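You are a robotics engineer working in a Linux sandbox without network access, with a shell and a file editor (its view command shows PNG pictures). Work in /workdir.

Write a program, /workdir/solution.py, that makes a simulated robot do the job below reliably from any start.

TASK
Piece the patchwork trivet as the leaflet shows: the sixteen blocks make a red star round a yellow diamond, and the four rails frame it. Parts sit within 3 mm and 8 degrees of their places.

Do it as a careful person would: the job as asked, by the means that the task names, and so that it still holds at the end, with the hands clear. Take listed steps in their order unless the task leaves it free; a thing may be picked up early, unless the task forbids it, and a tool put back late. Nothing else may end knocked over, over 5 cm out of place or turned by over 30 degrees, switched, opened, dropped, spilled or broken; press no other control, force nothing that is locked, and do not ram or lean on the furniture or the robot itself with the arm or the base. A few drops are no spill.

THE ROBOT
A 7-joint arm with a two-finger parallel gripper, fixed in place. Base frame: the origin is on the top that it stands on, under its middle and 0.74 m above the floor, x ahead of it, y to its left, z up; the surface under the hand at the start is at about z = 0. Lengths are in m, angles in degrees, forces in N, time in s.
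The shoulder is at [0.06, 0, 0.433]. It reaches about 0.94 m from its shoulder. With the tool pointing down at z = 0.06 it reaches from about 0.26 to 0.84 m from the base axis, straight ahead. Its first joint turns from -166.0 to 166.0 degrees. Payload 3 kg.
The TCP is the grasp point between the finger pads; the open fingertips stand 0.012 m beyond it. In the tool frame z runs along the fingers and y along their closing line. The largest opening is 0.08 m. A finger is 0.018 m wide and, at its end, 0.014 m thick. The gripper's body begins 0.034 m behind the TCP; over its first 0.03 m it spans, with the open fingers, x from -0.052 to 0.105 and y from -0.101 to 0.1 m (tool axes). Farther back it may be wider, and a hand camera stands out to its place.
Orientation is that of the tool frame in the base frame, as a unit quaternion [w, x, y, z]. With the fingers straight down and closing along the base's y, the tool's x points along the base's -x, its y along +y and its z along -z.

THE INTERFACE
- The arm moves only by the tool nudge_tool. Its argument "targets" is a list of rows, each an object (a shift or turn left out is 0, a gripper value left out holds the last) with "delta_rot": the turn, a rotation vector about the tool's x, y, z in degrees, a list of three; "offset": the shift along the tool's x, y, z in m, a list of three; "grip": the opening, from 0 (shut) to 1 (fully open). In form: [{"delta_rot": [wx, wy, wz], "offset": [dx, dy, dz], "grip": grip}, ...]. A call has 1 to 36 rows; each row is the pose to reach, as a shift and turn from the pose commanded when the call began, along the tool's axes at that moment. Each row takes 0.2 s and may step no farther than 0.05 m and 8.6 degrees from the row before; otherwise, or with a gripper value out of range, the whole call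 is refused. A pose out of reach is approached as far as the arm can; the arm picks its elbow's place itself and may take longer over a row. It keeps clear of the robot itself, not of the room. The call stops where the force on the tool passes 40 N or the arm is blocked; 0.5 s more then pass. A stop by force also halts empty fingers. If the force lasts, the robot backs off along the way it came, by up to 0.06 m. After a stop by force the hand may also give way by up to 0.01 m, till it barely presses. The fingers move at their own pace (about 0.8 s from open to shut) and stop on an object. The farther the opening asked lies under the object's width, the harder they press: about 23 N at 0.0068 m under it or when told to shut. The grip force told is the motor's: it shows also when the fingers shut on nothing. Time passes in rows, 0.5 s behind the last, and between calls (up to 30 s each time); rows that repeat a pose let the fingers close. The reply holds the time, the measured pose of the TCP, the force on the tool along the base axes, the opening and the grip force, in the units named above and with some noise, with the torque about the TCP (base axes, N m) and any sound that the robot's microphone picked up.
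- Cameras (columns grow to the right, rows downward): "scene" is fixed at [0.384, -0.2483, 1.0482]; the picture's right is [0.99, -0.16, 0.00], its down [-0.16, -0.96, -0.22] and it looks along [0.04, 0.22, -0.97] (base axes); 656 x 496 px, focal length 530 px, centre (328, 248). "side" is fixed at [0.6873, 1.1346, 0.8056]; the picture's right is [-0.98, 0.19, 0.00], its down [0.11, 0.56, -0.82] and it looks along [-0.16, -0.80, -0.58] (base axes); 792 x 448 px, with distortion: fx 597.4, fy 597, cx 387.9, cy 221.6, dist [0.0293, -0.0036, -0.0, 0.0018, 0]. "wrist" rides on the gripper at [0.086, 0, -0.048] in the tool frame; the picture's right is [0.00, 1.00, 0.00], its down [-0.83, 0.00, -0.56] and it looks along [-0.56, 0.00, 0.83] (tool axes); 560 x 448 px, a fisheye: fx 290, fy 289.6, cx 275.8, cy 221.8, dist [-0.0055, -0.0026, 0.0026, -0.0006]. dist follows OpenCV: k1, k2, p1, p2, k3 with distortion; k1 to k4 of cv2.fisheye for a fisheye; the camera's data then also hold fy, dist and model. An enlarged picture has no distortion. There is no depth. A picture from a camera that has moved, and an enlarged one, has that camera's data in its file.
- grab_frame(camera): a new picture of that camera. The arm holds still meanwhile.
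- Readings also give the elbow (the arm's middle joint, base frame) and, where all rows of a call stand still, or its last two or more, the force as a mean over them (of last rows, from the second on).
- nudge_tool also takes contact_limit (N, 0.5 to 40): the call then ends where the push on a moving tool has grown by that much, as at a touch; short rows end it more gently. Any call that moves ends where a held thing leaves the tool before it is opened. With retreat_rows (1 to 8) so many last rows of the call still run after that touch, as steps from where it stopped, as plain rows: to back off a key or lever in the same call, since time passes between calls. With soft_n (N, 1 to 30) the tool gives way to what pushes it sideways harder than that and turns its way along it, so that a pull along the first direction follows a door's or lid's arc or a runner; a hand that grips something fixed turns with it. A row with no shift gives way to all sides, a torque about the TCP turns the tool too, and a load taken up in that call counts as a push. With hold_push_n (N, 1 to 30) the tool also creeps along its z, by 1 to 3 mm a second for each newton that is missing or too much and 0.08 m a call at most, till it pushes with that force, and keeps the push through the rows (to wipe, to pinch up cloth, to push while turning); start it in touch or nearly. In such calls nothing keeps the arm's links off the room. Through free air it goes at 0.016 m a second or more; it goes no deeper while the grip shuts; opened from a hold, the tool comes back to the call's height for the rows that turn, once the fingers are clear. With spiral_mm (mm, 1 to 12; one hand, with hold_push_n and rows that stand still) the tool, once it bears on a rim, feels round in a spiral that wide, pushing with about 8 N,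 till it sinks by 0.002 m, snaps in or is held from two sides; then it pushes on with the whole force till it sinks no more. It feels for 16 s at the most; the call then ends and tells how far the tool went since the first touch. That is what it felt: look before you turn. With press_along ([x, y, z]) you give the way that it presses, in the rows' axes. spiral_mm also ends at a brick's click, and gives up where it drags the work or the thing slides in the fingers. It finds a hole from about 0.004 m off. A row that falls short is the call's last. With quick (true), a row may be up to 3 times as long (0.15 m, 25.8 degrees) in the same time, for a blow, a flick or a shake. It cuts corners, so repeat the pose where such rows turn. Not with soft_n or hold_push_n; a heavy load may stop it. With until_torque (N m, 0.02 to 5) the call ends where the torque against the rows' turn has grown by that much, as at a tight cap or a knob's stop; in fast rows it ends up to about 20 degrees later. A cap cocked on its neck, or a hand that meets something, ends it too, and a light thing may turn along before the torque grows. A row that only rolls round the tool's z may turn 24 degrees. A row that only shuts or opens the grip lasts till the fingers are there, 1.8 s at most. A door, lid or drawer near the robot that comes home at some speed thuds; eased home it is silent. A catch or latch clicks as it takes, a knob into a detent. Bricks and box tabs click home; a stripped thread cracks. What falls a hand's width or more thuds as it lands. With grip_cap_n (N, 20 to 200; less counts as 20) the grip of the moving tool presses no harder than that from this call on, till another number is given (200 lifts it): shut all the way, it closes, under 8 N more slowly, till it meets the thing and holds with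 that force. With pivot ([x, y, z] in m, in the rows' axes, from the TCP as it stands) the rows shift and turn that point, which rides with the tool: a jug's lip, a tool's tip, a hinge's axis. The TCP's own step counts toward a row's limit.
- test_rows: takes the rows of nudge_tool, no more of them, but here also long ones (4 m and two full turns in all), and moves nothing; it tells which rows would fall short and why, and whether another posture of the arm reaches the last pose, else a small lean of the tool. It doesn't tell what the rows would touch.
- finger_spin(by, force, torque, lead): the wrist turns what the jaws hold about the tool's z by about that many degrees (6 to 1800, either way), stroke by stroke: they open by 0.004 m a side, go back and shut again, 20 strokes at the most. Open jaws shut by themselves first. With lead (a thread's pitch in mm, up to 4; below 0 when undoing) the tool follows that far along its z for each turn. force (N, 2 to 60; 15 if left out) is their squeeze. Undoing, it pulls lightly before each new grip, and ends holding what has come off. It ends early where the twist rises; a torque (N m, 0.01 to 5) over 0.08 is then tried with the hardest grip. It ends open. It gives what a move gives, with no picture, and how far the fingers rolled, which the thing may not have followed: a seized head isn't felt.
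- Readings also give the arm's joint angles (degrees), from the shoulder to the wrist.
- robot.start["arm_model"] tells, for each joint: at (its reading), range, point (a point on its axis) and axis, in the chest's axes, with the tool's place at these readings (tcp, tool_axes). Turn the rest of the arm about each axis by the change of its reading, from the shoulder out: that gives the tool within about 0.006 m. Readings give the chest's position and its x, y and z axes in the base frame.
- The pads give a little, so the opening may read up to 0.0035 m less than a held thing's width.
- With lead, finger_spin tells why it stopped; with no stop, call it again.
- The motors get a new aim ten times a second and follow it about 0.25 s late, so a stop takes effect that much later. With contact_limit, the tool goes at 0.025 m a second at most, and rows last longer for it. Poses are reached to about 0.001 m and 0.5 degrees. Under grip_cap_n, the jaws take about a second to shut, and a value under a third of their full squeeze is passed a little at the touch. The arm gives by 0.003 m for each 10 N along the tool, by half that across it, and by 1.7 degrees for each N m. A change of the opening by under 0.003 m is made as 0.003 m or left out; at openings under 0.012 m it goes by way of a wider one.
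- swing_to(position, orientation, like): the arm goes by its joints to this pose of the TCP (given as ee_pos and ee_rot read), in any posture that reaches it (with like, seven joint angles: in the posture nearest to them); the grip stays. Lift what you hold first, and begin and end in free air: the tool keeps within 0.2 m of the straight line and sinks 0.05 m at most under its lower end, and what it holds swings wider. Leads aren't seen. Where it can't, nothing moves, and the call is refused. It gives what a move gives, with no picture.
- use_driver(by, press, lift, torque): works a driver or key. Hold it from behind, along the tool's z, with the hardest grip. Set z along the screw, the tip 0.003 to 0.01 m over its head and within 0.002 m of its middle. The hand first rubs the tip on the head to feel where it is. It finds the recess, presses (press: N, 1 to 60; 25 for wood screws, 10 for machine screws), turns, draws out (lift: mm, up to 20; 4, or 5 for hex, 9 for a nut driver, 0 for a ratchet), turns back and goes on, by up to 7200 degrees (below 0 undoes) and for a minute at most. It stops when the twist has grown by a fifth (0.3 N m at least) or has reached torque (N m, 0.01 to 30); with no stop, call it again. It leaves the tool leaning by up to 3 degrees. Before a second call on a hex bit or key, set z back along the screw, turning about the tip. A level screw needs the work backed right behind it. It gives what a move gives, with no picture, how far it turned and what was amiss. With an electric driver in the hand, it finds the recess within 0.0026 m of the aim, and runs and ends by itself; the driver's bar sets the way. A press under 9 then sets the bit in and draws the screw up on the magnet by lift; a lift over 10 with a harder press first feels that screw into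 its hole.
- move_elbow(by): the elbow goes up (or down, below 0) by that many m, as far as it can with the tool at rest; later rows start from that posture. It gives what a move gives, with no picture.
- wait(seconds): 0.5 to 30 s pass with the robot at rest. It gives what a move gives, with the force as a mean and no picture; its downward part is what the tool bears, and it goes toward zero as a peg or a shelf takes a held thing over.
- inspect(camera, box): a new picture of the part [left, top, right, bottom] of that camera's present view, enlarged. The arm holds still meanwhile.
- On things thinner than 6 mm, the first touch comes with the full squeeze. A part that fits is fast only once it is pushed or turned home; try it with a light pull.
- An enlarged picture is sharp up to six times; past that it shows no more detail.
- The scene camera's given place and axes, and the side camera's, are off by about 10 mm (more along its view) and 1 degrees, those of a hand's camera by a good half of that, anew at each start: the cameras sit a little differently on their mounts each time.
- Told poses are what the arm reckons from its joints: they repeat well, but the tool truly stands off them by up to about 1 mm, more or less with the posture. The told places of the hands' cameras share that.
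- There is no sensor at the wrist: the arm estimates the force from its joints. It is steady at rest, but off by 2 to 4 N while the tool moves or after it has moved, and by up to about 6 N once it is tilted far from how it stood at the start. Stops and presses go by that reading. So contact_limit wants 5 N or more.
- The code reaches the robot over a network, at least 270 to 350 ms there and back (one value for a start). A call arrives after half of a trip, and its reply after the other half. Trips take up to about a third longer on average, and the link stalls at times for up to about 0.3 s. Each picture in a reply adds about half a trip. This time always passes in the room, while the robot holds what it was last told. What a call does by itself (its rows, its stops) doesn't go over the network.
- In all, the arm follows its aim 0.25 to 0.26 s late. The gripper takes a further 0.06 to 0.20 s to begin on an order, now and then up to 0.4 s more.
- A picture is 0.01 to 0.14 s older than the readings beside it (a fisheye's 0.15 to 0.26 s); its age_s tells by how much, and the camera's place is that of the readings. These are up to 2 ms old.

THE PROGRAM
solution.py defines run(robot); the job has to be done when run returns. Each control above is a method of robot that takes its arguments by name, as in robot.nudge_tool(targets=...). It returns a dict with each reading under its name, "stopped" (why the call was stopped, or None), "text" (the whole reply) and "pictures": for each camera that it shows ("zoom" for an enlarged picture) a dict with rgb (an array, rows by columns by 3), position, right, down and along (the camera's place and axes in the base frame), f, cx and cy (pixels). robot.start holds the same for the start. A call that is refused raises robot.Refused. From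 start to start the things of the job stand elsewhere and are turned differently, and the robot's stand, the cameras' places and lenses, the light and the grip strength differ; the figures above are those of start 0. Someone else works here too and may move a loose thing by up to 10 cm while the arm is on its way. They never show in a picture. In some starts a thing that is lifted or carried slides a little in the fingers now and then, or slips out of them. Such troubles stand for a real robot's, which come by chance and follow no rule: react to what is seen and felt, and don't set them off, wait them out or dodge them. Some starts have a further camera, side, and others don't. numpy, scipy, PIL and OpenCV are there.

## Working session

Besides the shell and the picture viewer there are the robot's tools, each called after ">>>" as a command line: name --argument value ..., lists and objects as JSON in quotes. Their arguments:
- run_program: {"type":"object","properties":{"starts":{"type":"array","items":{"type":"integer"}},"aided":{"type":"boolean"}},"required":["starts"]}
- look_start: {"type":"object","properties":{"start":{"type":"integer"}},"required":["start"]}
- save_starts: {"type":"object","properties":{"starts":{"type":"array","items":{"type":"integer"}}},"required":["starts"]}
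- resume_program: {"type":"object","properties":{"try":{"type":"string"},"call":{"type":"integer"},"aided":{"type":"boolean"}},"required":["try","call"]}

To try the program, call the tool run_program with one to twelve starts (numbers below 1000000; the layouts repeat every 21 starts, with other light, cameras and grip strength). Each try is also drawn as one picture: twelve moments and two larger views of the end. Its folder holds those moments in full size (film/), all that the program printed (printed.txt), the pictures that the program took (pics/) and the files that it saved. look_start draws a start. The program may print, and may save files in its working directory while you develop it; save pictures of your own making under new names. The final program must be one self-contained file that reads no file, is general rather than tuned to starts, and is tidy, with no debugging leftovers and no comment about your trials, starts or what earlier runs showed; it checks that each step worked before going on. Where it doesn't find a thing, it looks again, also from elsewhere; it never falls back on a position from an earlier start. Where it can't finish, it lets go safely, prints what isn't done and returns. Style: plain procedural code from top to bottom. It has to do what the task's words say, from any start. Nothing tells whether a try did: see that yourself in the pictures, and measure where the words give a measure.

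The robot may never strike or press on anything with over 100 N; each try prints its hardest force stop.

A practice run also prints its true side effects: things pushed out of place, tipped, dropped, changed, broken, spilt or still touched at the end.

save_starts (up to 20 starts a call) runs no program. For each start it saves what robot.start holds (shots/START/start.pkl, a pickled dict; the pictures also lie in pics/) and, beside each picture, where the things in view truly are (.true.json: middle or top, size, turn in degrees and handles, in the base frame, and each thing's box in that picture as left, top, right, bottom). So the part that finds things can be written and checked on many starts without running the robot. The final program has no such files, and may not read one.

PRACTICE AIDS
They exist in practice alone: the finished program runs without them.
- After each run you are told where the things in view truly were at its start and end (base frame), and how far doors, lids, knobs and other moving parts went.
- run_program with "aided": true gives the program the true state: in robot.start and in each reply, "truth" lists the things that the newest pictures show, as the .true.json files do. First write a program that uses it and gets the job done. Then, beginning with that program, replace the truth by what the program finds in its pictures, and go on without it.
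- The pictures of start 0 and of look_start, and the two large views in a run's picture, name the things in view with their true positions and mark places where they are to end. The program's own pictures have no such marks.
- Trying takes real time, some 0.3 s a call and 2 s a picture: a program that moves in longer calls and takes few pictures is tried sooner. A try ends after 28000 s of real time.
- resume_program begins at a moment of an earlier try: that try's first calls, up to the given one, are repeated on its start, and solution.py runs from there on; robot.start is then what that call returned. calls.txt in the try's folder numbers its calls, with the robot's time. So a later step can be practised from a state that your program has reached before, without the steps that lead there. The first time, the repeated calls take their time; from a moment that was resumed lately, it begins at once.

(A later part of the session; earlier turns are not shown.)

```bash
cd /workdir && wc -l src/*.py && cat build.sh && cat src/a_head.py src/b_cam.py src/c_board.py
```

```text
  143 src/a_head.py
  192 src/b_cam.py
  120 src/c_board.py
  103 src/d_map.py
  244 src/e_parts.py
   65 src/e_tumbled.py
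  335 src/f_arm.py
  210 src/g_survey.py
  295 src/h_job.py
  341 src/i_seat.py
 2048 total
#!/bin/bash
cd /workdir; cat src/[a-z]_*.py > solution.py
for n in "$@"; do cat dev/$n.py >> solution.py; done
python -m pyflakes solution.py 2>/dev/null; python -c "import ast;ast.parse(open('solution.py').read())"
"""Piece the patchwork trivet: sixteen blocks row by row, then the four rails.

Everything is measured with the hand camera. Poses are 4x4 matrices in the base frame.
"""
import itertools

import cv2
import numpy as np
from scipy import ndimage
from scipy.optimize import least_squares
from scipy.spatial.transform import Rotation

# The kit, in metres. A part's frame is at the middle of its top face, z up; the
# coloured corner of a block (red or blue) lies towards (+x, +y). A block that lies
# upside down shows bare wood with a hole and is "blank"; one that leans is "tumbled".
UNNAMED = ("blank", "tumbled")
BOARD_HALF, BOARD_THICK = 0.1148, 0.011
PITCH = 0.046
BLOCK_HALF, BLOCK_THICK, BLOCK_CHAMFER = 0.0225, 0.014, 0.0015
PAINT_HALF, SOCKET_RADIUS = 0.0217, 0.0045
RAIL_HALF, RAIL_THICK = (0.103, 0.011), 0.014
RAIL_SEAT, HOLE_X, HOLE_RADIUS = (-0.0112, 0.1037), 0.075, 0.0043
MAT_THICK = 0.008
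PEG_GRIP = 0.051  # across the two tall pegs at a corner
SHORT_PEG, TALL_PEG = (0.0042, 0.0062, 0.002), (0.0037, 0.0162, 0.0015)  # radius, height, chamfer

# The robot.
SHOULDER = np.array([0.06, 0.0, 0.433])
TIP, FULL_OPEN = 0.012, 0.08
CAMERA_AT, CAMERA_LEAN = (0.086, 0.0, -0.048), 34.2
HAND_BOXES = (((-0.021, -0.102, -0.11), (0.021, 0.102, -0.035)), ((0.075, -0.015, -0.087), (0.108, 0.015, -0.047)),
              ((0.03, -0.007, -0.095), (0.07, 0.007, -0.066)), ((-0.053, -0.025, -0.085), (-0.027, 0.025, -0.045)))
PLATE = (-0.2, -0.135, 0.074), (0.155, 0.215, 0.103)  # the arm stands on it, and it overhangs the table
COLUMN_RADIUS, PEDESTAL_RADIUS = 0.075, 0.115

S = {}  # what is known so far: the latest readings, the parts, the map


# ---------------------------------------------------------------- geometry

def pose(at=(0, 0, 0), turn=(0, 0, 0)):
    """A pose from a place and a rotation vector in degrees."""
    T = np.eye(4)
    T[:3, :3] = Rotation.from_rotvec(np.array(turn, float), degrees=True).as_matrix()
    T[:3, 3] = at
    return T


def spin(degrees):
    return pose(turn=(0, 0, degrees))


def inverse(T):
    return np.linalg.inv(T)


def raised(T, height):
    return pose((0, 0, height)) @ T


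def carry(T, points):
    return np.asarray(points) @ T[:3, :3].T + T[:3, 3]


def carry_all(poses, points):
    """Points (P, 3) or (N, P, 3) carried by each of N poses."""
    return points @ poses[:, :3, :3].transpose(0, 2, 1) + poses[:, None, :3, 3]


def rotation_of(T):
    return Rotation.from_matrix(T[:3, :3]).as_rotvec(degrees=True)


def yaw_of(T):
    return np.degrees(np.arctan2(T[..., 1, 0], T[..., 0, 0]))


def tilt_of(T):
    return np.degrees(np.arccos(min(1.0, abs(T[2, 2]))))


def wrap(angle, period=360):
    return (angle + period / 2) % period - period / 2


def apart(A, B):
    """Level distance between two poses."""
    return np.linalg.norm(A[:2, 3] - B[:2, 3])


def azimuth(point):
    return np.degrees(np.arctan2(point[..., 1] - SHOULDER[1], point[..., 0] - SHOULDER[0]))


def radius_of(point):
    return np.linalg.norm(point[..., :2] - SHOULDER[:2], axis=-1)


def hand_pose(at, yaw, lean=0.0):
    """Fingers down, the camera's side towards yaw, leaning about the closing line."""
    return pose(at, (0, 0, yaw)) @ pose(turn=(180, 0, 0)) @ pose(turn=(0, lean, 0))


def polar(radius, angle, z):
    return SHOULDER[0] + radius * np.cos(np.radians(angle)), radius * np.sin(np.radians(angle)), z


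def camera_on_hand():
    return pose(CAMERA_AT, (0, -CAMERA_LEAN, 0)) @ spin(90)


def levelled(T, z):
    return pose((T[0, 3], T[1, 3], z), (0, 0, yaw_of(T)))


def like_turns(kind):
    """The turns after which a part looks the same."""
    return {"cream": (0, 90, 180, 270), "rail": (0, 180)}.get(kind, (0,))


def half_size(kind):
    """Half length, half width and thickness of a part."""
    return (*RAIL_HALF, RAIL_THICK) if kind == "rail" else (BLOCK_HALF, BLOCK_HALF, BLOCK_THICK)


def box_of(kind, T):
    hx, hy, thick = half_size(kind)
    return T, np.array([-hx, -hy, -thick]), np.array([hx, hy, 0.0])


def box_points(low, high, step):
    """Points on a box's surface."""
    ticks = [np.linspace(a, b, int(np.ceil((b - a) / step - 1e-6)) + 1) for a, b in zip(low, high)]
    grid = np.stack(np.meshgrid(*ticks), -1).reshape(-1, 3)
    return grid[(np.isclose(grid, low) | np.isclose(grid, high)).any(1)]


def box_distance(points, T, low, high):
    local = (points - T[:3, 3]) @ T[:3, :3]
    gap = np.maximum(low - local, local - high)
    return np.linalg.norm(np.maximum(gap, 0), axis=-1) + np.minimum(gap.max(-1), 0)


# ---------------------------------------------------------------- pictures

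def make_view(picture, opening):
    told = np.eye(4)
    u, _, vt = np.linalg.svd(np.column_stack([picture[k] for k in ("right", "down", "along")]))
    told[:3, :3], told[:3, 3] = u @ vt, picture["position"]
    return {"rgb": np.ascontiguousarray(picture["rgb"]), "told": told, "opening": opening,
            "hand": told @ inverse(camera_on_hand()),
            "focal": np.array([picture["f"], picture.get("fy", picture["f"])]),
            "centre": np.array([picture["cx"], picture["cy"]]) - 0.5,
            "dist": picture["dist"] if picture.get("model") == "fisheye" else None}


def camera_of(view):
    """Where the camera truly was: its told pose, corrected by the measured mounting."""
    return view["told"] @ S["mount"]


def project(view, points):
    c = carry(inverse(camera_of(view)), points)
    if view["dist"] is None:
        scale = 1 / np.maximum(c[..., 2], 1e-6)
    else:
        r = np.hypot(c[..., 0], c[..., 1]) + 1e-12
        t = np.arctan2(r, c[..., 2])
        k, t2 = view["dist"], np.minimum(t * t, 2.0)
        scale = t * (1 + t2 * (k[0] + t2 * (k[1] + t2 * (k[2] + t2 * k[3])))) / r
    return c[..., :2] * scale[..., None] * view["focal"] + view["centre"]


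def finger_boxes(hand, opening):
    boxes = []
    for side in (-1, 1):
        for y0, y1, z0, z1 in ((0, 0.015, -0.009, TIP), (0.008, 0.024, -0.02, -0.004), (0.016, 0.034, -0.04, -0.014)):
            ys = sorted((side * (opening / 2 + y0), side * (opening / 2 + y1)))
            boxes.append((hand, np.array([-0.0095, ys[0], z0]), np.array([0.0095, ys[1], z1])))
    return boxes


def hidden(eye, points, boxes, margin):
    """Which points have one of the boxes between them and the eye."""
    out = np.zeros(points.shape[:-1], bool)
    for T, low, high in boxes:
        back = inverse(T)
        start = carry(back, eye)
        way = carry(back, points) - start
        way[np.abs(way) < 1e-9] = 1e-9
        a, b = (low - margin - start) / way, (high + margin - start) / way
        enter, leave = np.minimum(a, b).max(-1), np.maximum(a, b).min(-1)
        out |= (enter < leave) & (enter < 1) & (leave > 0)
    return out


def usable_pixels(view):
    """The part of a picture that shows the room: not the hand, nor the lens's dark rim."""
    if "usable" not in view:
        rows, columns = view["rgb"].shape[:2]
        mask = np.zeros((rows, columns), np.uint8)
        mask[2:-2, 2:-2] = 1
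        body = (view["hand"], np.array([-0.03, -0.1, -0.09]), np.array([0.03, 0.1, -0.033]))
        grid = np.stack(np.meshgrid([0, 1], np.linspace(0, 1, 9), [0, 1]), -1).reshape(-1, 3)
        for T, low, high in finger_boxes(view["hand"], view["opening"]) + [body]:
            margin = 0.001 if S.get("calibrated") else 0.007
            outline = project(view, carry(T, low - margin + grid * (high - low + 2 * margin)))
            cv2.fillConvexPoly(mask, cv2.convexHull(np.clip(outline, -2e4, 2e4).astype(np.int32)), 0)
        if view["dist"] is not None:
            v, u = np.ogrid[:rows, :columns]
            mask[np.hypot(u - view["centre"][0], v - view["centre"][1]) > 1.06 * view["focal"][0]] = 0
        view["usable"] = mask
    return view["usable"]


def sample(image, uv, how=cv2.INTER_LINEAR):
    uv = np.asarray(uv, np.float32)
    return cv2.remap(image, uv.reshape(-1, uv.shape[-2], 2), None, how)


def plan_view(view, T, half, step):
    """The picture laid flat on the xy plane of T (columns along x, rows along y), and where it is valid."""
    n = int(round(half / step / 4))
    ticks = (np.arange(2 * n + 1) - n) * 4 * step
    x, y = np.meshgrid(ticks, ticks)
    coarse = project(view, carry(T, np.stack([x, y, 0 * x], -1))).astype(np.float32)
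    fine = np.arange(8 * n + 1, dtype=np.float32) / 4
    uv = cv2.remap(np.clip(coarse, -1e4, 1e4), *np.meshgrid(fine, fine), cv2.INTER_LINEAR)
    shrink = step * view["focal"][0] / np.linalg.norm(camera_of(view)[:3, 3] - T[:3, 3])
    rgb = cv2.GaussianBlur(view["rgb"], (0, 0), shrink / 2) if shrink > 1.5 else view["rgb"]
    return sample(rgb, uv), sample(usable_pixels(view), uv, cv2.INTER_NEAREST) > 0


def plan_point(T, image, step, pixel):
    middle = (image.shape[0] - 1) / 2
    return carry(T, [(pixel[0] - middle) * step, (pixel[1] - middle) * step, 0.0])


def ratio(rgb, a, b):
    """How far channel a exceeds channel b, whatever the brightness."""
    rgb = np.asarray(rgb, np.float32)
    return (rgb[..., a] - rgb[..., b]) / (rgb[..., a] + rgb[..., b] + 12)


def colours_of(view):
    """The picture, weighted so that paint stands out against bare wood."""
    return view["rgb"].astype(np.float32) * np.float32([0.6, 0.8, 1.2])


def lightness(rgb):
    return np.log(rgb[..., 0] + np.float32(12))


def is_green(rgb):
    return (ratio(rgb, 1, 0) > 0.06) & (ratio(rgb, 1, 2) > -0.03)


# ---------------------------------------------------------------- fitting a model's edges to a picture

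def segment(a, b, inward, count, trim=0.1):
    """Points along a straight edge, each with its direction and the way into the plain side."""
    t = np.linspace(trim, 1 - trim, count)[:, None]
    a, b = np.array(a, float), np.array(b, float)
    return np.stack(np.broadcast_arrays(a + t * (b - a), (b - a) / np.linalg.norm(b - a), np.array(inward, float)), 1)


def circle(x, radius):
    """Points round a hole on the x axis, in the same form."""
    angles = np.linspace(0, 2 * np.pi, 16, endpoint=False)
    out = np.column_stack([np.cos(angles), np.sin(angles), 0 * angles])
    return np.stack([out * radius + (x, 0, 0), np.cross(out, (0, 0, 1)), out], 1)


def turned(edges, degrees):
    return edges @ spin(degrees)[:3, :3].T


def measure_edges(view, T, edges, feature, floor, reach, boxes):
    """Walk from the plain side across each edge and find the first clear change of colour."""
    points = carry(T, edges[:, 0])
    uv = project(view, points)
    along = project(view, points + 1e-4 * edges[:, 1] @ T[:3, :3].T) - uv
    inward = project(view, points + 1e-4 * edges[:, 2] @ T[:3, :3].T) - uv
    along /= np.linalg.norm(along, axis=1, keepdims=True) + 1e-12
    normal = along[:, ::-1] * (1, -1)
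    stretch = (normal * inward).sum(1) / 1e-4
    normal *= -np.sign(stretch)[:, None]
    span = np.clip(np.abs(stretch) * reach, 3.5, 45)
    t = np.arange(-np.ceil(span.max()) - 1, np.ceil(span.max()) + 1.1, 0.5)
    lines = uv[:, None] + normal[:, None] * t[:, None]
    inside = np.abs(t) <= span[:, None]
    profile = sum(sample(feature, lines + along[:, None] * k).reshape(len(uv), len(t), -1) for k in (-2, -1, 0, 1, 2)) / 5
    slope = ndimage.gaussian_filter1d(profile, 1.5, axis=1, order=1) * 2
    slope = (np.linalg.norm(slope, axis=2) if slope.shape[2] > 1 else -slope[..., 0]) * inside
    peaks = (slope >= np.roll(slope, 1, 1)) & (slope > np.roll(slope, -1, 1))
    peaks &= slope > np.maximum(floor, 0.35 * slope.max(1, keepdims=True))
    k = np.clip(peaks.argmax(1), 1, len(t) - 2)
    a, b, c = (slope[np.arange(len(uv)), k + d] for d in (-1, 0, 1))
    offset = t[k] + 0.25 * (a - c) / np.minimum(a - 2 * b + c, -1e-9)
    seen = (sample(usable_pixels(view), lines, cv2.INTER_NEAREST) > 0) | ~inside
    seen = seen.all(1) & ~hidden(camera_of(view)[:3, 3], points, boxes, 0.0007)
    return seen, peaks.any(1), uv + normal * offset[:, None], normal


def fit_edges(view, T, model, reaches, spread, boxes=(), slack=0.0002):
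    """Refine pose T so that the model's edges meet the picture's.

    model(T) lists (edges, feature image, weakest slope); spread is how far T may be off
    (x, y, z, then turns). Returns the pose and the share of the visible edge points that fit to within slack.
    """
    first, spread, change = T, np.array(spread, float), np.zeros(6)
    for reach in reaches:
        groups = [(e[:, 0], *measure_edges(view, T, e, f, floor, reach, boxes)) for e, f, floor in model(T)]
        points, seen, found, goal, normal = (np.concatenate(column) for column in zip(*groups))
        use = seen & found
        if use.sum() < 12:
            return first, 0.0
        points, goal, normal = points[use], goal[use], normal[use]
        pixel = np.median(np.linalg.norm(carry(T, points) - camera_of(view)[:3, 3], axis=1)) / view["focal"][0]
        tolerance = max(0.5, 0.00008 / pixel)

        def misfit(x):
            moved = first @ pose(x[:3] * spread[:3], x[3:] * spread[3:])
            return ((project(view, carry(moved, points)) - goal) * normal).sum(1)

        for softness in np.geomspace(max(tolerance, reach / pixel / 2), tolerance, 5):
            error = misfit(change)
            slopes = np.column_stack([misfit(change + 1e-3 * d) - error for d in np.eye(6)]) / 1e-3
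            weight = 1 / (1 + (error / softness) ** 2) ** 2 / softness ** 2
            stiffness = slopes.T @ (slopes * weight[:, None]) + np.eye(6)
            change = change - np.linalg.solve(stiffness, slopes.T @ (weight * error) + change)
        T = first @ pose(change[:3] * spread[:3], change[3:] * spread[3:])
    return T, (np.abs(misfit(change)) < max(1.25, slack / pixel)).sum() / seen.sum()


# ---------------------------------------------------------------- the board

def seats():
    """Every part's kind and place on the board, in the leaflet's order (the board's +y is its top)."""
    out = []
    for y in (1.5, 0.5, -0.5, -1.5):
        for x in (-1.5, -0.5, 0.5, 1.5):
            rim_x, rim_y = abs(x) > 1, abs(y) > 1
            kind = "cream" if rim_x and rim_y else "red" if rim_x or rim_y else "blue"
            corner = np.sign(x) * (-1 if rim_x else 1), np.sign(y) * (-1 if rim_y else 1)
            turn = np.degrees(np.arctan2(corner[1], corner[0])) - 45
            out.append({"kind": kind, "at": pose((x * PITCH, y * PITCH, BLOCK_THICK), (0, 0, turn)), "filled": False})
    for side in range(4):
        out.append({"kind": "rail", "at": spin(90 * side) @ pose((*RAIL_SEAT, RAIL_THICK)), "filled": False})
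    return out


def free_pegs():
    pegs = []
    for seat in S["seats"]:
        if seat["filled"]:
            continue
        if seat["kind"] == "rail":
            pegs += [(carry(seat["at"], (x, 0, 0))[:2], TALL_PEG) for x in (-HOLE_X, HOLE_X)]
        else:
            pegs.append((seat["at"][:2, 3], SHORT_PEG))
    return pegs


def peg_outline(eye, at, radius, height, chamfer):
    """Points of a peg's outline as seen from the eye, all in the board's frame."""
    angles = np.linspace(0, 2 * np.pi, 36, endpoint=False)
    ring = np.column_stack([np.cos(angles), np.sin(angles), 0 * angles])
    points = np.vstack([ring * r + (*at, z) for r, z in ((radius, 0), (radius, height - chamfer), (radius - chamfer, height))])
    sight = np.array([*at, height / 2]) - eye
    sight /= np.linalg.norm(sight)
    across = np.cross(sight, (0.001, 0, 1))
    across /= np.linalg.norm(across)
    outward = ring[::3] @ np.array([across, np.cross(sight, across), sight])
    rays = (points - eye) / ((points - eye) @ sight)[:, None]
    return np.stack([points[(rays @ outward.T).argmax(0)], np.cross(sight, outward), outward], 1)


def board_model(view):
    green = cv2.GaussianBlur(ratio(view["rgb"], 1, 0), (0, 0), 0.6)
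    seam = segment((-PAINT_HALF, PAINT_HALF, 0), (PAINT_HALF, -PAINT_HALF, 0), (0.707, 0.707, 0), 10, 0.17)
    seams = [seam @ seat["at"][:3, :3].T + [seat["at"][:3, 3], (0, 0, 0), (0, 0, 0)]
             for seat in S["seats"] if seat["filled"] and seat["kind"] in ("red", "blue")]
    seams = [(np.concatenate(seams), colours_of(view), 2.5)] if seams else []

    def model(T):
        eye = carry(inverse(T), camera_of(view)[:3, 3])
        edges = [peg_outline(eye, at, *size) for at, size in free_pegs()]
        for side in range(0, 360, 90):
            if turned(eye, -side)[1] < BOARD_HALF - 0.005:
                top = segment((-BOARD_HALF, BOARD_HALF, -0.0004), (BOARD_HALF, BOARD_HALF, -0.0004), (0, -1, 0), 24, 0.04)
                edges.append(turned(top, side))
        return [(np.concatenate(edges), green, 0.012)] + seams
    return model


def seated_boxes(T):
    return [box_of(seat["kind"], T @ seat["at"]) for seat in S["seats"] if seat["filled"]]


def board_pattern(step):
    """What the board should now look like from above: green, red and blue, and a rim that is not green."""
    n = int(0.135 / step)
    x, y = np.meshgrid(*[np.arange(-n, n + 1) * step] * 2)
    pattern = np.zeros((*x.shape, 3), np.float32)
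    pattern[..., 0] = np.where(np.maximum(abs(x), abs(y)) < BOARD_HALF, 1, -1)
    for seat in S["seats"]:
        if seat["filled"]:
            local = carry(inverse(seat["at"]), np.stack([x, y, 0 * x], -1))
            hx, hy, _ = half_size(seat["kind"])
            covered = (abs(local[..., 0]) < hx) & (abs(local[..., 1]) < hy)
            pattern[covered] = -0.5
            if seat["kind"] in ("red", "blue"):
                pattern[covered & (local[..., 0] + local[..., 1] > 0), 1 if seat["kind"] == "red" else 2] = 1
    return pattern


def spot_board(view, near, half, yaws):
    """Rough pose of the board within half of near, and how well it matches (1 is perfect)."""
    covered = np.mean([seat["filled"] for seat in S["seats"][:16]])
    step, plane = 0.004, pose((near[0], near[1], S["level"] + covered * BLOCK_THICK))
    rgb, valid = plan_view(view, plane, half + 0.17, step)
    colours = np.dstack([is_green(rgb), ratio(rgb, 0, 1) - ratio(rgb, 1, 2) > 0.17, ratio(rgb, 2, 0) > 0.1]) * valid[..., None]
    pattern = np.pad(board_pattern(step), ((8, 8), (8, 8), (0, 0)))
    middle, best = (len(pattern) - 1) / 2, (-np.inf, None)
    for yaw in yaws:
        rotated = cv2.warpAffine(pattern, cv2.getRotationMatrix2D((middle, middle), -yaw, 1), pattern.shape[:2])
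        _, score, _, pixel = cv2.minMaxLoc(cv2.matchTemplate(colours.astype(np.float32), rotated, cv2.TM_CCORR))
        if score > best[0]:
            best = score, pose(plan_point(plane, rgb, step, np.add(pixel, middle)), (0, 0, yaw))
    return levelled(best[1], S["level"]), best[0] / pattern.clip(0).sum()


def fit_board(view, T, reaches, spread, boxes=()):
    seated = [(at, low, high - (0, 0, 0.0022)) for at, low, high in seated_boxes(T)]
    return fit_edges(view, T, board_model(view), reaches, spread, seated + list(boxes))


def solve_mount(views, boards):
    """The camera's mounting for which all views agree on one level board at the known height."""
    corners = np.array([(x, y, 0) for x in (-0.08, 0.08) for y in (-0.08, 0.08)])
    in_camera = [carry(inverse(camera_of(v)) @ T, corners) for v, T in zip(views, boards)]

    def unpack(x):
        return pose(x[:3], x[3:6]), pose((x[6], x[7], S["level"]), (0, 0, x[8]))

    def misfit(x):
        mount, board = unpack(x)
        gaps = [carry(v["told"] @ mount, c) - carry(board, corners) for v, c in zip(views, in_camera)]
        return np.concatenate([np.ravel(gaps) / 0.0005, x[:3] / 0.01, x[3:6] / 0.6])

    result = least_squares(misfit, [0, 0, 0, 0, 0, 0, *boards[0][:2, 3], yaw_of(boards[0])], loss="soft_l1", x_scale="jac")
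    return (*unpack(result.x), 0.0005 * np.sqrt(np.mean(result.fun[:-6] ** 2)))
```

```bash
cd /workdir && cat src/d_map.py src/e_tumbled.py
```

```text
# ---------------------------------------------------------------- a height map of what stands about

MAP_HALF, MAP_STEP, GRID_CELLS = 1.2, 0.005, 260
LOW_TOP, UNSEEN_TOP = 0.036, 0.31  # the parts stay under the first; all else is taken to reach the second until mapped


def stereo_points(first, second):
    """Points on what two neighbouring views both show."""
    a, b = camera_of(first)[:3, 3], camera_of(second)[:3, 3]
    base, step = np.linalg.norm(b - a), 0.0018
    along = (b - a) / base
    up = np.array([0, 0, 1]) - along[2] * along
    up /= np.linalg.norm(up)
    plane = np.eye(4)
    plane[:3, :3], plane[:3, 3] = np.column_stack([along, np.cross(up, along), up]), (a + b) / 2 - up * a[2]
    (left, valid_left), (right, valid_right) = (plan_view(v, plane, 0.56, step) for v in (first, second))
    matcher = cv2.StereoSGBM_create(-16, 112, 7, P1=1200, P2=9000, disp12MaxDiff=1, preFilterCap=31,
                                    uniquenessRatio=12, speckleWindowSize=250, speckleRange=1)
    shift = matcher.compute(left, right) / 16.0
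    row, column = np.nonzero((shift > -15) & (cv2.erode(valid_left.astype(np.uint8), np.ones((9, 9))) > 0))
    shift = shift[row, column]
    keep = cv2.erode(valid_right.astype(np.uint8), np.ones((9, 9)))[row, np.clip(column - shift, 0, len(left) - 1).astype(int)] > 0
    middle = (len(left) - 1) / 2
    ground = carry(plane, np.column_stack([column - middle, row - middle, 0 * row]) * step)
    return (ground + (a - ground) * (shift * step / (shift * step + base))[:, None])[keep]


def level_out(points):
    """The points shifted up or down so that the table among them lies at height 0."""
    low = points[np.abs(points[:, 2]) < 0.025][::7]
    if len(low) < 500:
        return points
    middle = low.mean(0)
    terms = np.column_stack([(low - middle)[:, :2], np.ones(len(low))])
    plane = np.array([0, 0, np.percentile(low[:, 2], 25)])
    for band in (0.005, 0.004, 0.003, 0.003, 0.002, 0.002):
        above = low[:, 2] - terms @ plane
        near = (above < band) & (above > -2 * band)
        plane += np.linalg.solve(terms[near].T @ terms[near] + np.diag([1, 1, 1]), terms[near].T @ above[near])
    return points - np.outer((points - middle)[:, :2] @ plane[:2] + plane[2], (0, 0, 1))


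def map_cell(points):
    cell = ((points[..., :2] + MAP_HALF) / MAP_STEP).astype(int)
    return tuple(np.moveaxis(np.clip(cell, 0, int(2 * MAP_HALF / MAP_STEP) - 1), -1, 0))


def height_map(views):
    """Per cell, the greatest height that two pairs of views agree on, and the median over all pairs."""
    size = int(2 * MAP_HALF / MAP_STEP)
    layers = []
    for first, second in zip(views, views[1:]):
        points = level_out(stereo_points(first, second))
        layer = np.full((size, size), -1.0, np.float32)
        np.maximum.at(layer, map_cell(points), points[:, 2])
        layers.append(ndimage.median_filter(layer, 3))
    layers = np.sort(layers, axis=0)
    count = np.maximum((layers > -1).sum(0), 2)
    return layers[-2], np.take_along_axis(layers, -(count[None] // 2) - 1, 0)[0]


def build_map(views):
    """Keep the heights, and a grid of distances to everything that is taller than the parts."""
    heights, surface = height_map(views)
    ticks = (np.arange(len(heights)) + 0.5) * MAP_STEP - MAP_HALF
    x, y = np.meshgrid(ticks, ticks, indexing="ij")
    heights[(x < PLATE[1][0] + 0.03) & (y > PLATE[0][1] - 0.03) & (y < PLATE[1][1] + 0.03)] = -1
    tall = ndimage.binary_opening(heights > LOW_TOP, np.ones((2, 2)))
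    patches, _ = ndimage.label(tall)
    tall &= np.bincount(patches.ravel())[patches] > 30
    tops = np.where(tall, heights, 0)
    towering = ndimage.binary_opening(tops > 0.18, np.ones((3, 3)))
    tops[(heights == -1) & (ndimage.distance_transform_edt(~towering) * MAP_STEP < 0.07)] = 0.32
    corner = np.array(map_cell(S["board"][:3, 3])) - GRID_CELLS // 2
    corner = np.clip(corner, 0, len(heights) - GRID_CELLS)
    tops = tops[corner[0]:corner[0] + GRID_CELLS, corner[1]:corner[1] + GRID_CELLS]
    solid = np.minimum(tops, 0.33)[..., None] > (np.arange(84) + 0.5) * MAP_STEP
    distance = ndimage.distance_transform_edt(~solid).astype(np.float32) - 0.5
    distance[solid] = 0.5 - ndimage.distance_transform_cdt(solid, "chessboard")[solid]
    surface[heights == -1] = -1
    S["floor"] = MAT_THICK * ndimage.binary_dilation((surface > MAT_THICK / 2) | (surface == -1), iterations=2)
    S.update(heights=surface, distances=distance * MAP_STEP, grid_origin=np.append(corner * MAP_STEP - MAP_HALF, 0) + MAP_STEP / 2)


def tall_distance(points):
    if "distances" not in S:
        return points[..., 2] - UNSEEN_TOP
    cells = np.moveaxis((points - S["grid_origin"]) / MAP_STEP, -1, 0)
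    above = np.maximum(points[..., 2] - S["distances"].shape[2] * MAP_STEP, 0)
    return ndimage.map_coordinates(S["distances"], cells, order=1, mode="nearest") + above


def floor_distance(points):
    """Height above the table, or above a mat where there may be one."""
    return points[..., 2] - (S["floor"][map_cell(points)] if "floor" in S else MAT_THICK)


def in_sight(eye, point):
    """Whether nothing tall, nor the robot's stand, is between the eye and the point."""
    line = point + (eye - point) * np.linspace(0.06, 1, 40)[:, None]
    return min(tall_distance(line).min() + 0.004, stand_distance(line).min()) > 0


# ---------------------------------------------------------------- a block that has tumbled, and leans or stands on an edge

CORNERS = np.array(list(itertools.product((-1, 1), repeat=3)))
CORNER_PAIRS = np.array([(a, b) for a, b in itertools.combinations(range(8), 2) if a ^ b in (1, 2, 4)])
BLOCK_EXTENT = np.array([BLOCK_HALF, BLOCK_HALF, BLOCK_THICK / 2]) - 0.0004  # to the middle of the chamfers
DIRECTIONS = 12


def strange_edges(view):
    """For each direction, every pixel's distance from the nearest edge of that direction that no known thing explains."""
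    rgb = cv2.GaussianBlur(np.sqrt(view["rgb"] * np.float32(255)), (0, 0), 1.0)
    dx, dy = cv2.Sobel(rgb, -1, 1, 0), cv2.Sobel(rgb, -1, 0, 1)
    edges = (cv2.Canny(dx.astype(np.int16), dy.astype(np.int16), 14, 30, L2gradient=True) > 0) & (usable_pixels(view) > 0)
    angle = np.degrees(np.arctan2(2 * (dx * dy).sum(2), (dx * dx - dy * dy).sum(2))) / 2 + 90
    known = np.zeros(edges.shape, np.uint8)
    for T, low, high in board_boxes(S["board"]) + [box_of(part["kind"], part["at"]) for part in S["parts"]]:
        corners = project(view, carry(T, np.where(CORNERS > 0, high, low))).clip(-2e4, 2e4).round().astype(np.int32)
        top = [pair for pair in CORNER_PAIRS if (CORNERS[pair, 2] > 0).all()]
        cv2.polylines(known, list(corners[top + [(3, 5)]]), False, 1, 5)
    edges &= known == 0
    return np.array([cv2.distanceTransform(np.uint8(~edges | (abs(wrap(angle - 180 * k / DIRECTIONS, 180)) > 16)), cv2.DIST_L2, 3)
                     for k in range(DIRECTIONS)])


def outline_score(view, distances, centres, turns, tolerance):
    """For blocks at these centres and turns: the share of their visible edges that lie on strange edges of the picture."""
    axes, eye = turns.as_matrix(), camera_of(view)[:3, 3]
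    corners = project(view, centres[:, None] + (CORNERS * BLOCK_EXTENT) @ axes.transpose(0, 2, 1))
    local_eye = ((eye - centres)[:, None] @ axes)[:, 0]
    faces = CORNERS[CORNER_PAIRS].mean(1)
    visible = (local_eye[:, None] * faces > BLOCK_EXTENT).any(2)
    a, b = corners[:, CORNER_PAIRS[:, 0]], corners[:, CORNER_PAIRS[:, 1]]
    weight = visible * np.linalg.norm(b - a, axis=2)
    direction = np.round(np.arctan2((b - a)[..., 1], (b - a)[..., 0]) / np.pi * DIRECTIONS).astype(int) % DIRECTIONS
    pixels = tolerance * view["focal"][0] / np.linalg.norm(local_eye, axis=1, keepdims=True)
    score = 0
    for share in (0.15, 0.5, 0.85):
        u, v = np.moveaxis((a + share * (b - a) + 0.5).astype(int).clip(0, np.array(distances.shape[:0:-1]) - 1), -1, 0)
        score = score + (weight / (1 + (distances[direction, v, u] / pixels) ** 2)).sum(1)
    return score / (3 * weight.sum(1))


def tumbled_block(views, point):
    """The pose of the block, in any attitude, that the views best agree on near the point; None if they show none.

    Random poses are scored, and the best of them are varied by ever smaller steps.
    """
    random, maps = np.random.default_rng(0), [strange_edges(view) for view in views]
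    boxes = board_boxes(S["board"]) + loose_boxes()
    centres = point * (1, 1, 0) + random.uniform((-0.13, -0.13, 0.007), (0.13, 0.13, 0.05), (300000, 3))
    turns = Rotation.from_quat(random.normal(size=(len(centres), 4)))
    for step, keep in zip(np.geomspace(0.006, 0.0005, 12), np.geomspace(3000, 20, 12).astype(int)):
        lowest = centres[:, 2] - np.abs(turns.as_matrix()[:, 2]) @ BLOCK_EXTENT
        possible = np.flatnonzero((lowest > -0.002 - step) & (lowest < 0.03) & (low_distance(centres, boxes) > 0.004 - step))
        centres, turns = centres[possible], turns[possible]
        scores = sum(outline_score(view, edges, centres, turns, max(0.7 * step, 0.001)) for view, edges in zip(views, maps)) / len(views)
        best = np.argsort(-scores)[:keep]
        T, score = pose(centres[best[0]], turns[best[0]].as_rotvec(degrees=True)), scores[best[0]]
        best = np.resize(best, max(5 * keep, 3000))
        noise = random.normal(size=(len(best), 6)) * (np.arange(len(best)) >= keep)[:, None] * step / 2
        centres, turns = centres[best] + noise[:, :3], Rotation.from_rotvec(noise[:, 3:] / 0.02) * turns[best]
    S["dev"] = score
    return T @ pose(turn=(180 * (T[2, 2] < 0), 0, 0)) @ pose((0, 0, BLOCK_THICK / 2)) if score > 0.5 else None
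```

```bash
cd /workdir && cat src/e_parts.py
```

```text
# ---------------------------------------------------------------- blocks and rails in pictures

def block_top(kind, half):
    """The edges of a block's top: its four sides, and the seam between its two colours."""
    edges = [turned(segment((-half, half, 0), (half, half, 0), (0, -1, 0), 14, 0.15), side) for side in range(0, 360, 90)]
    if kind in ("red", "blue"):
        edges.append(segment((-half, half, 0), (half, -half, 0), (0.707, 0.707, 0), 14, 0.15))
    return np.concatenate(edges)


def block_model(view, kind):
    top = block_top(kind, PAINT_HALF if kind in ("red", "blue") else (PAINT_HALF + BLOCK_HALF) / 2)
    socket = [(circle(0, SOCKET_RADIUS), lightness(view["rgb"]), 0.04)] if kind == "blank" else []
    groups = [(top, colours_of(view), 2.5)] + socket
    return lambda T: groups


def held_block_model(view, kind):
    """The fingers hide a held block's sides, so the outline of the flank that faces the camera has to tell its distance."""
    top, colour, half, foot = block_top(kind, PAINT_HALF), colours_of(view), BLOCK_HALF, BLOCK_CHAMFER - BLOCK_THICK
    flank = np.concatenate([segment((half, -half, foot), (half, half, foot), (0, 0, 1), 14, 0.15)]
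                           + [segment((half, y, 0), (half, y, foot), (0, -np.sign(y), 0), 10, 0.2) for y in (-half, half)])

    def model(T):
        x, y, _ = carry(inverse(T), camera_of(view)[:3, 3])
        return [(np.concatenate([top, turned(flank, 90 * round(np.degrees(np.arctan2(y, x)) / 90))]), colour, 2.5)]
    return model


def colour_at(view, T, points, percentile=50):
    uv = project(view, carry(T, points))[None]
    seen = sample(usable_pixels(view), uv, cv2.INTER_NEAREST)[0] > 0
    return np.percentile(sample(view["rgb"], uv)[0][seen], percentile, axis=0) if seen.sum() > len(points) / 3 else None


def name_block(view, T):
    """The kind of the block whose top is at T, and T turned to its coloured corner; (None, T) if it is no block."""
    patch = np.array([(x, y, 0) for y in (0.01, 0.014, 0.018) for x in np.linspace(0.005 - y, y - 0.005, 5)])
    quarters = [colour_at(view, T @ spin(90 * k), patch) for k in range(4)]
    if any(q is None for q in quarters):
        return None, T
    quarters = np.array(quarters, float)
    red, warm = ratio(quarters, 0, 1), ratio(quarters, 1, 2)
    for k in range(4):
        own, other = [k, k - 1], [k - 2, k - 3]
        if red[own].min() > red[other].max() + 0.08 and red[other].max() < 0.09 and warm[own].max() < 0.15 \
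                and quarters[other, 1].min() > 1.2 * quarters[own, 1].max():
            return "red", T @ spin(90 * k)
        if warm[own].max() < -0.05 and red[own].max() < 0 and warm[other].min() > warm[own].max() + 0.2 and red[other].min() > -0.03:
            return "blue", T @ spin(90 * k)
    around, middle = colour_at(view, T, circle(0, 0.034)[:, 0]), colour_at(view, T, circle(0, 0.003)[:, 0], 15)
    if around is None or middle is None or np.ptp(red) > 0.05 or np.ptp(warm) > 0.08 or quarters[:, 1].min() < 0.65 * quarters[:, 1].max():
        return None, T
    if middle[1] < 0.7 * quarters[:, 1].min():
        return "blank" if -0.01 < red.mean() < 0.14 and 0.04 < warm.mean() < 0.3 else None, T
    if -0.04 < red.mean() < 0.09 and -0.05 < warm.mean() < 0.2 and quarters[:, 1].mean() > 0.9 * around[1]:
        return "cream", T
    return None, T


def block_shapes(view, plane, half):
    """Rough poses of bright squares and of red or blue half squares of a block's size."""
    step = 0.001
    rgb, valid = plan_view(view, plane, half, step)
    rgb = cv2.GaussianBlur(rgb, (0, 0), 0.8)
    area = (2 * PAINT_HALF / step) ** 2
    layers = ((ratio(rgb, 0, 1), np.arange(0.12, 0.55, 0.06), 3), (ratio(rgb, 2, 0), np.arange(0.04, 0.45, 0.07), 3),
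              (rgb.min(2), np.geomspace(55, 245, 14), 4))
    found = []
    for layer, levels, corners in layers:
        for level in levels:
            mask = cv2.morphologyEx(((layer > level) & valid).astype(np.uint8), cv2.MORPH_OPEN, np.ones((3, 3), np.uint8))
            for outline in cv2.findContours(mask, cv2.RETR_LIST, cv2.CHAIN_APPROX_SIMPLE)[0]:
                size = cv2.contourArea(outline)
                if not 0.55 < size / area * (2 if corners == 3 else 1) < 1.5:
                    continue
                if corners == 4:
                    centre, sides, turn = cv2.minAreaRect(outline)
                    fill = size / (sides[0] * sides[1]) if min(sides) > 0.72 * max(sides) else 0
                else:
                    hull, tips = cv2.minEnclosingTriangle(outline.astype(np.float32))
                    tips = tips.reshape(3, 2)
                    lengths = np.linalg.norm(np.roll(tips, 1, 0) - np.roll(tips, 2, 0), axis=1)
                    a, b = np.delete(tips, lengths.argmax(), 0)
                    centre, turn = (a + b) / 2, np.degrees(np.arctan2(*(a - b)[::-1])) + 45
                    fill = size / hull if 1.15 < lengths.max() / lengths.min() < 1.8 else 0
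                if fill > 0.8:
                    found.append((fill, pose(plan_point(plane, rgb, step, centre), (0, 0, turn + yaw_of(plane)))))
    shapes = []
    for _, T in sorted(found, key=lambda item: -item[0]):
        if all(apart(T, other) > 0.012 for other in shapes):
            shapes.append(T)
    return shapes


def rail_model(view):
    rgb, colour = cv2.GaussianBlur(view["rgb"], (0, 0), 0.6), colours_of(view)
    hue = np.dstack([ratio(rgb, 0, 2), ratio(rgb, 0, 1)])
    length, width = RAIL_HALF
    end = segment((length, -width, 0), (length, width, 0), (-1, 0, 0), 6, 0.23)
    side = segment((-length, width - 0.00015, 0), (length, width - 0.00015, 0), (0, -1, 0), 40, 0.03)
    foot = segment((-length, width, -RAIL_THICK), (length, width, -RAIL_THICK), (0, -1, 0), 30, 0.03)

    def model(T):
        eye = carry(inverse(T), camera_of(view)[:3, 3])
        groups = []
        for turn, x in ((0, HOLE_X), (180, -HOLE_X)):
            groups.append((np.concatenate([turned(end, turn), turned(side, turn), circle(x, HOLE_RADIUS)]), colour, 2.0))
            if turned(eye, -turn)[1] > width + 0.004:
                groups.append((turned(foot, turn), hue, 0.01))
        return groups
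    return model


def holed_shapes(view, plane, half):
    """Rough poses of rails (brown bars with two dark holes the right way apart) and of blanks (squares round one)."""
    step = 0.001
    rgb, valid = plan_view(view, plane, half, step)
    light = cv2.GaussianBlur(lightness(rgb), (0, 0), 1.3)
    depth = cv2.morphologyEx(light, cv2.MORPH_BLACKHAT, np.ones((13, 13), np.uint8))
    for kernel in (np.ones((1, 17), np.uint8), np.ones((17, 1), np.uint8), np.eye(13, dtype=np.uint8), np.eye(13, dtype=np.uint8)[::-1]):
        depth = np.minimum(depth, cv2.morphologyEx(light, cv2.MORPH_BLACKHAT, kernel))
    depth, brown = cv2.GaussianBlur(depth, (0, 0), 1.5), cv2.blur(ratio(rgb, 0, 1), (3, 3))
    spots = (depth > 0.16) & (depth == cv2.dilate(depth, np.ones((15, 15)))) & valid & (cv2.blur(brown, (17, 17)) > 0.01)
    spots, shapes = np.argwhere(spots)[:, ::-1].astype(float), []
    smooth = cv2.GaussianBlur(rgb.astype(np.float32), (0, 0), 1.5)
    edges = np.minimum(np.linalg.norm(np.dstack(np.gradient(smooth, axis=(0, 1))), axis=2), 12)
    square = box_points((-BLOCK_HALF, -BLOCK_HALF, 0), (BLOCK_HALF, BLOCK_HALF, 0.001), 0.002) / step
    square = square[np.abs(square[:, :2]).max(1) > BLOCK_HALF / step - 0.1]
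    squares = np.array([turned(square, turn)[:, :2] for turn in range(0, 90, 3)])
    for i, a in enumerate(spots):
        if np.ptp(sample(light, a + circle(0, 0.013 / step)[None, :, 0, :2])) < 0.3:
            turn = 3 * sample(edges, a + squares).mean(1).argmax()
            shapes.append(("blank", pose(plan_point(plane, rgb, step, a), (0, 0, turn + yaw_of(plane)))))
        for b in spots[:i][abs(np.linalg.norm(spots[:i] - a, axis=1) * step / (2 * HOLE_X) - 1) < 0.13]:
            line = (a + (b - a) * np.r_[-0.12:-0.06:3j, 0.08:0.92:30j, 1.06:1.12:3j][:, None])[None]
            if sample(brown, line).min() > 0.03 and np.ptp(sample(light, line)) < 0.8:
                turn = np.degrees(np.arctan2(*(b - a)[::-1]))
                shapes.append(("rail", pose(plan_point(plane, rgb, step, (a + b) / 2), (0, 0, turn + yaw_of(plane)))))
    return shapes


def hole_contrast(view, T, x):
    """How much a rail's hole differs from the wood round it, nearly all the way round."""
    uv = project(view, carry(T, [circle(x, radius)[:, 0] for radius in (0.0028, 0.0062)]))
    inner, outer = np.log(sample(view["rgb"], uv) + np.float32(20))
    return np.percentile(np.linalg.norm(inner - outer, axis=1) * sample(usable_pixels(view), uv, cv2.INTER_NEAREST).all(0), 35)


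def fit_part(view, kind, T, reaches, spread, slack, held=False):
    """The part's pose near T, and how well it fits. A rail's sides fit anywhere along them, so a hole must show too."""
    model = rail_model(view) if kind == "rail" else held_block_model(view, kind) if held else block_model(view, kind)
    T, share = fit_edges(view, T, model, reaches, spread, (), slack)
    if kind == "rail" and max(hole_contrast(view, T, x) for x in (-HOLE_X, HOLE_X)) < 0.15:
        return T, 0.0
    return T, share


def along_sight(T, eye, rise):
    """T slid along the line of sight until its top has risen by so much."""
    ray = eye - T[:3, 3]
    return pose(ray * rise / (ray @ T[:3, 2])) @ T


def measure_part(view, kind, T):
    """The part of this kind near T as the picture shows it, or None if it is not there."""
    eye = camera_of(view)[:3, 3]
    distance = np.linalg.norm(eye - T[:3, 3])
    reaches, spread = (0.005, 0.003, 0.0015), (0.01, 0.01, 0.01 if distance < 0.3 else 0.002)
    roll, slack = (0.3, 0.0011) if kind == "rail" else (10, 0.0004)
    flat, flat_share = fit_part(view, kind, levelled(T, T[2, 3]), reaches, (*spread, 0.01, 0.01, 10), slack)
    T, share = fit_part(view, kind, T, reaches, (*spread, roll, 10, 10), slack)
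    if flat_share > share - (0.15 if kind == "rail" else 0.05):
        T, share = flat, max(share, flat_share)
    if share < 0.6 or not -0.008 < T[2, 3] - S["level"] < 0.05 or not in_sight(eye, T[:3, 3]):
        return None
    if kind != "rail":
        name, T = name_block(view, T)
        if name != kind:
            return None
    if distance > 0.2 and not over_board(kind, T):
        T = along_sight(T, eye, np.clip(T[2, 3], BLOCK_THICK, BLOCK_THICK + MAT_THICK) - T[2, 3])
    return {"kind": kind, "at": T, "doubt": distance / share, "eye": eye}


def over_board(kind, T):
    local = carry(inverse(S["board"]), part_points(kind, T))
    return np.abs(local[:, :2]).max(1).min() < BOARD_HALF - 0.006


def find_parts(view, near, half):
    """The blocks and rails that a picture shows within half of near, seated ones apart."""
    plane = pose((near[0], near[1], S["level"] + 0.01))
    guesses = [name_block(view, T) for T in block_shapes(view, plane, half)]
    guesses += holed_shapes(view, plane, half + 0.08)
    parts = []
    for kind, T in guesses:
        part = kind and measure_part(view, kind, T)
        if part and not is_seated(part) and all(apart(part["at"], other["at"]) > 0.012 for other in parts):
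            parts.append(part)
    return parts


def is_seated(part):
    """Whether a sighting is of a seated part, seen at a wrong distance at most, or of a pattern that seated parts make."""
    if any(box_distance(part["at"][:3, 3], *box) < 0.004 for box in seated_boxes(S["board"])):
        return True
    at = inverse(S["board"]) @ along_sight(part["at"], part["eye"], S["level"] + BLOCK_THICK - part["at"][2, 3])
    return any(seat["filled"] and seat["kind"] == part["kind"] and apart(at, seat["at"]) < 0.006
               and abs(wrap(yaw_of(at) - yaw_of(seat["at"]), 90)) < 6 for seat in S["seats"])


def agreed_parts(sightings):
    """The parts that several views agree on, each where their lines of sight meet."""
    parts = []
    for best in sorted(sightings, key=lambda part: part["doubt"]):
        same = [part for part in sightings if part["kind"] == best["kind"] and apart(part["at"], best["at"]) < 0.016]
        if len(same) < 2 or any(apart(best["at"], part["at"]) < 0.02 for part in parts):
            continue
        weight = np.diag([0, 0, 0.03])
        total = weight @ (0, 0, S["level"] + 0.009)
        for part in same:
            ray = part["at"][:3, 3] - part["eye"]
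            across = np.eye(3) - np.outer(ray, ray) / (ray @ ray)
            weight, total = weight + across, total + across @ part["eye"]
        at = pose(np.linalg.solve(weight, total), (0, 0, yaw_of(best["at"])))
        parts.append({"kind": best["kind"], "at": at, "doubt": 0.22})
    return parts


def remember(sightings):
    """Add the sightings to the list of loose parts, or bring its entries up to date."""
    for seen in sightings:
        known = [part for part in S["parts"] if apart(part["at"], seen["at"]) < 0.018]
        if not known:
            S["parts"].append(seen)
        elif seen["doubt"] < 1.1 * known[0]["doubt"] or seen["kind"] != known[0]["kind"] or apart(known[0]["at"], seen["at"]) > 0.008:
            known[0].update(seen)


def forget(part):
    S["parts"] = [other for other in S["parts"] if other is not part]
```

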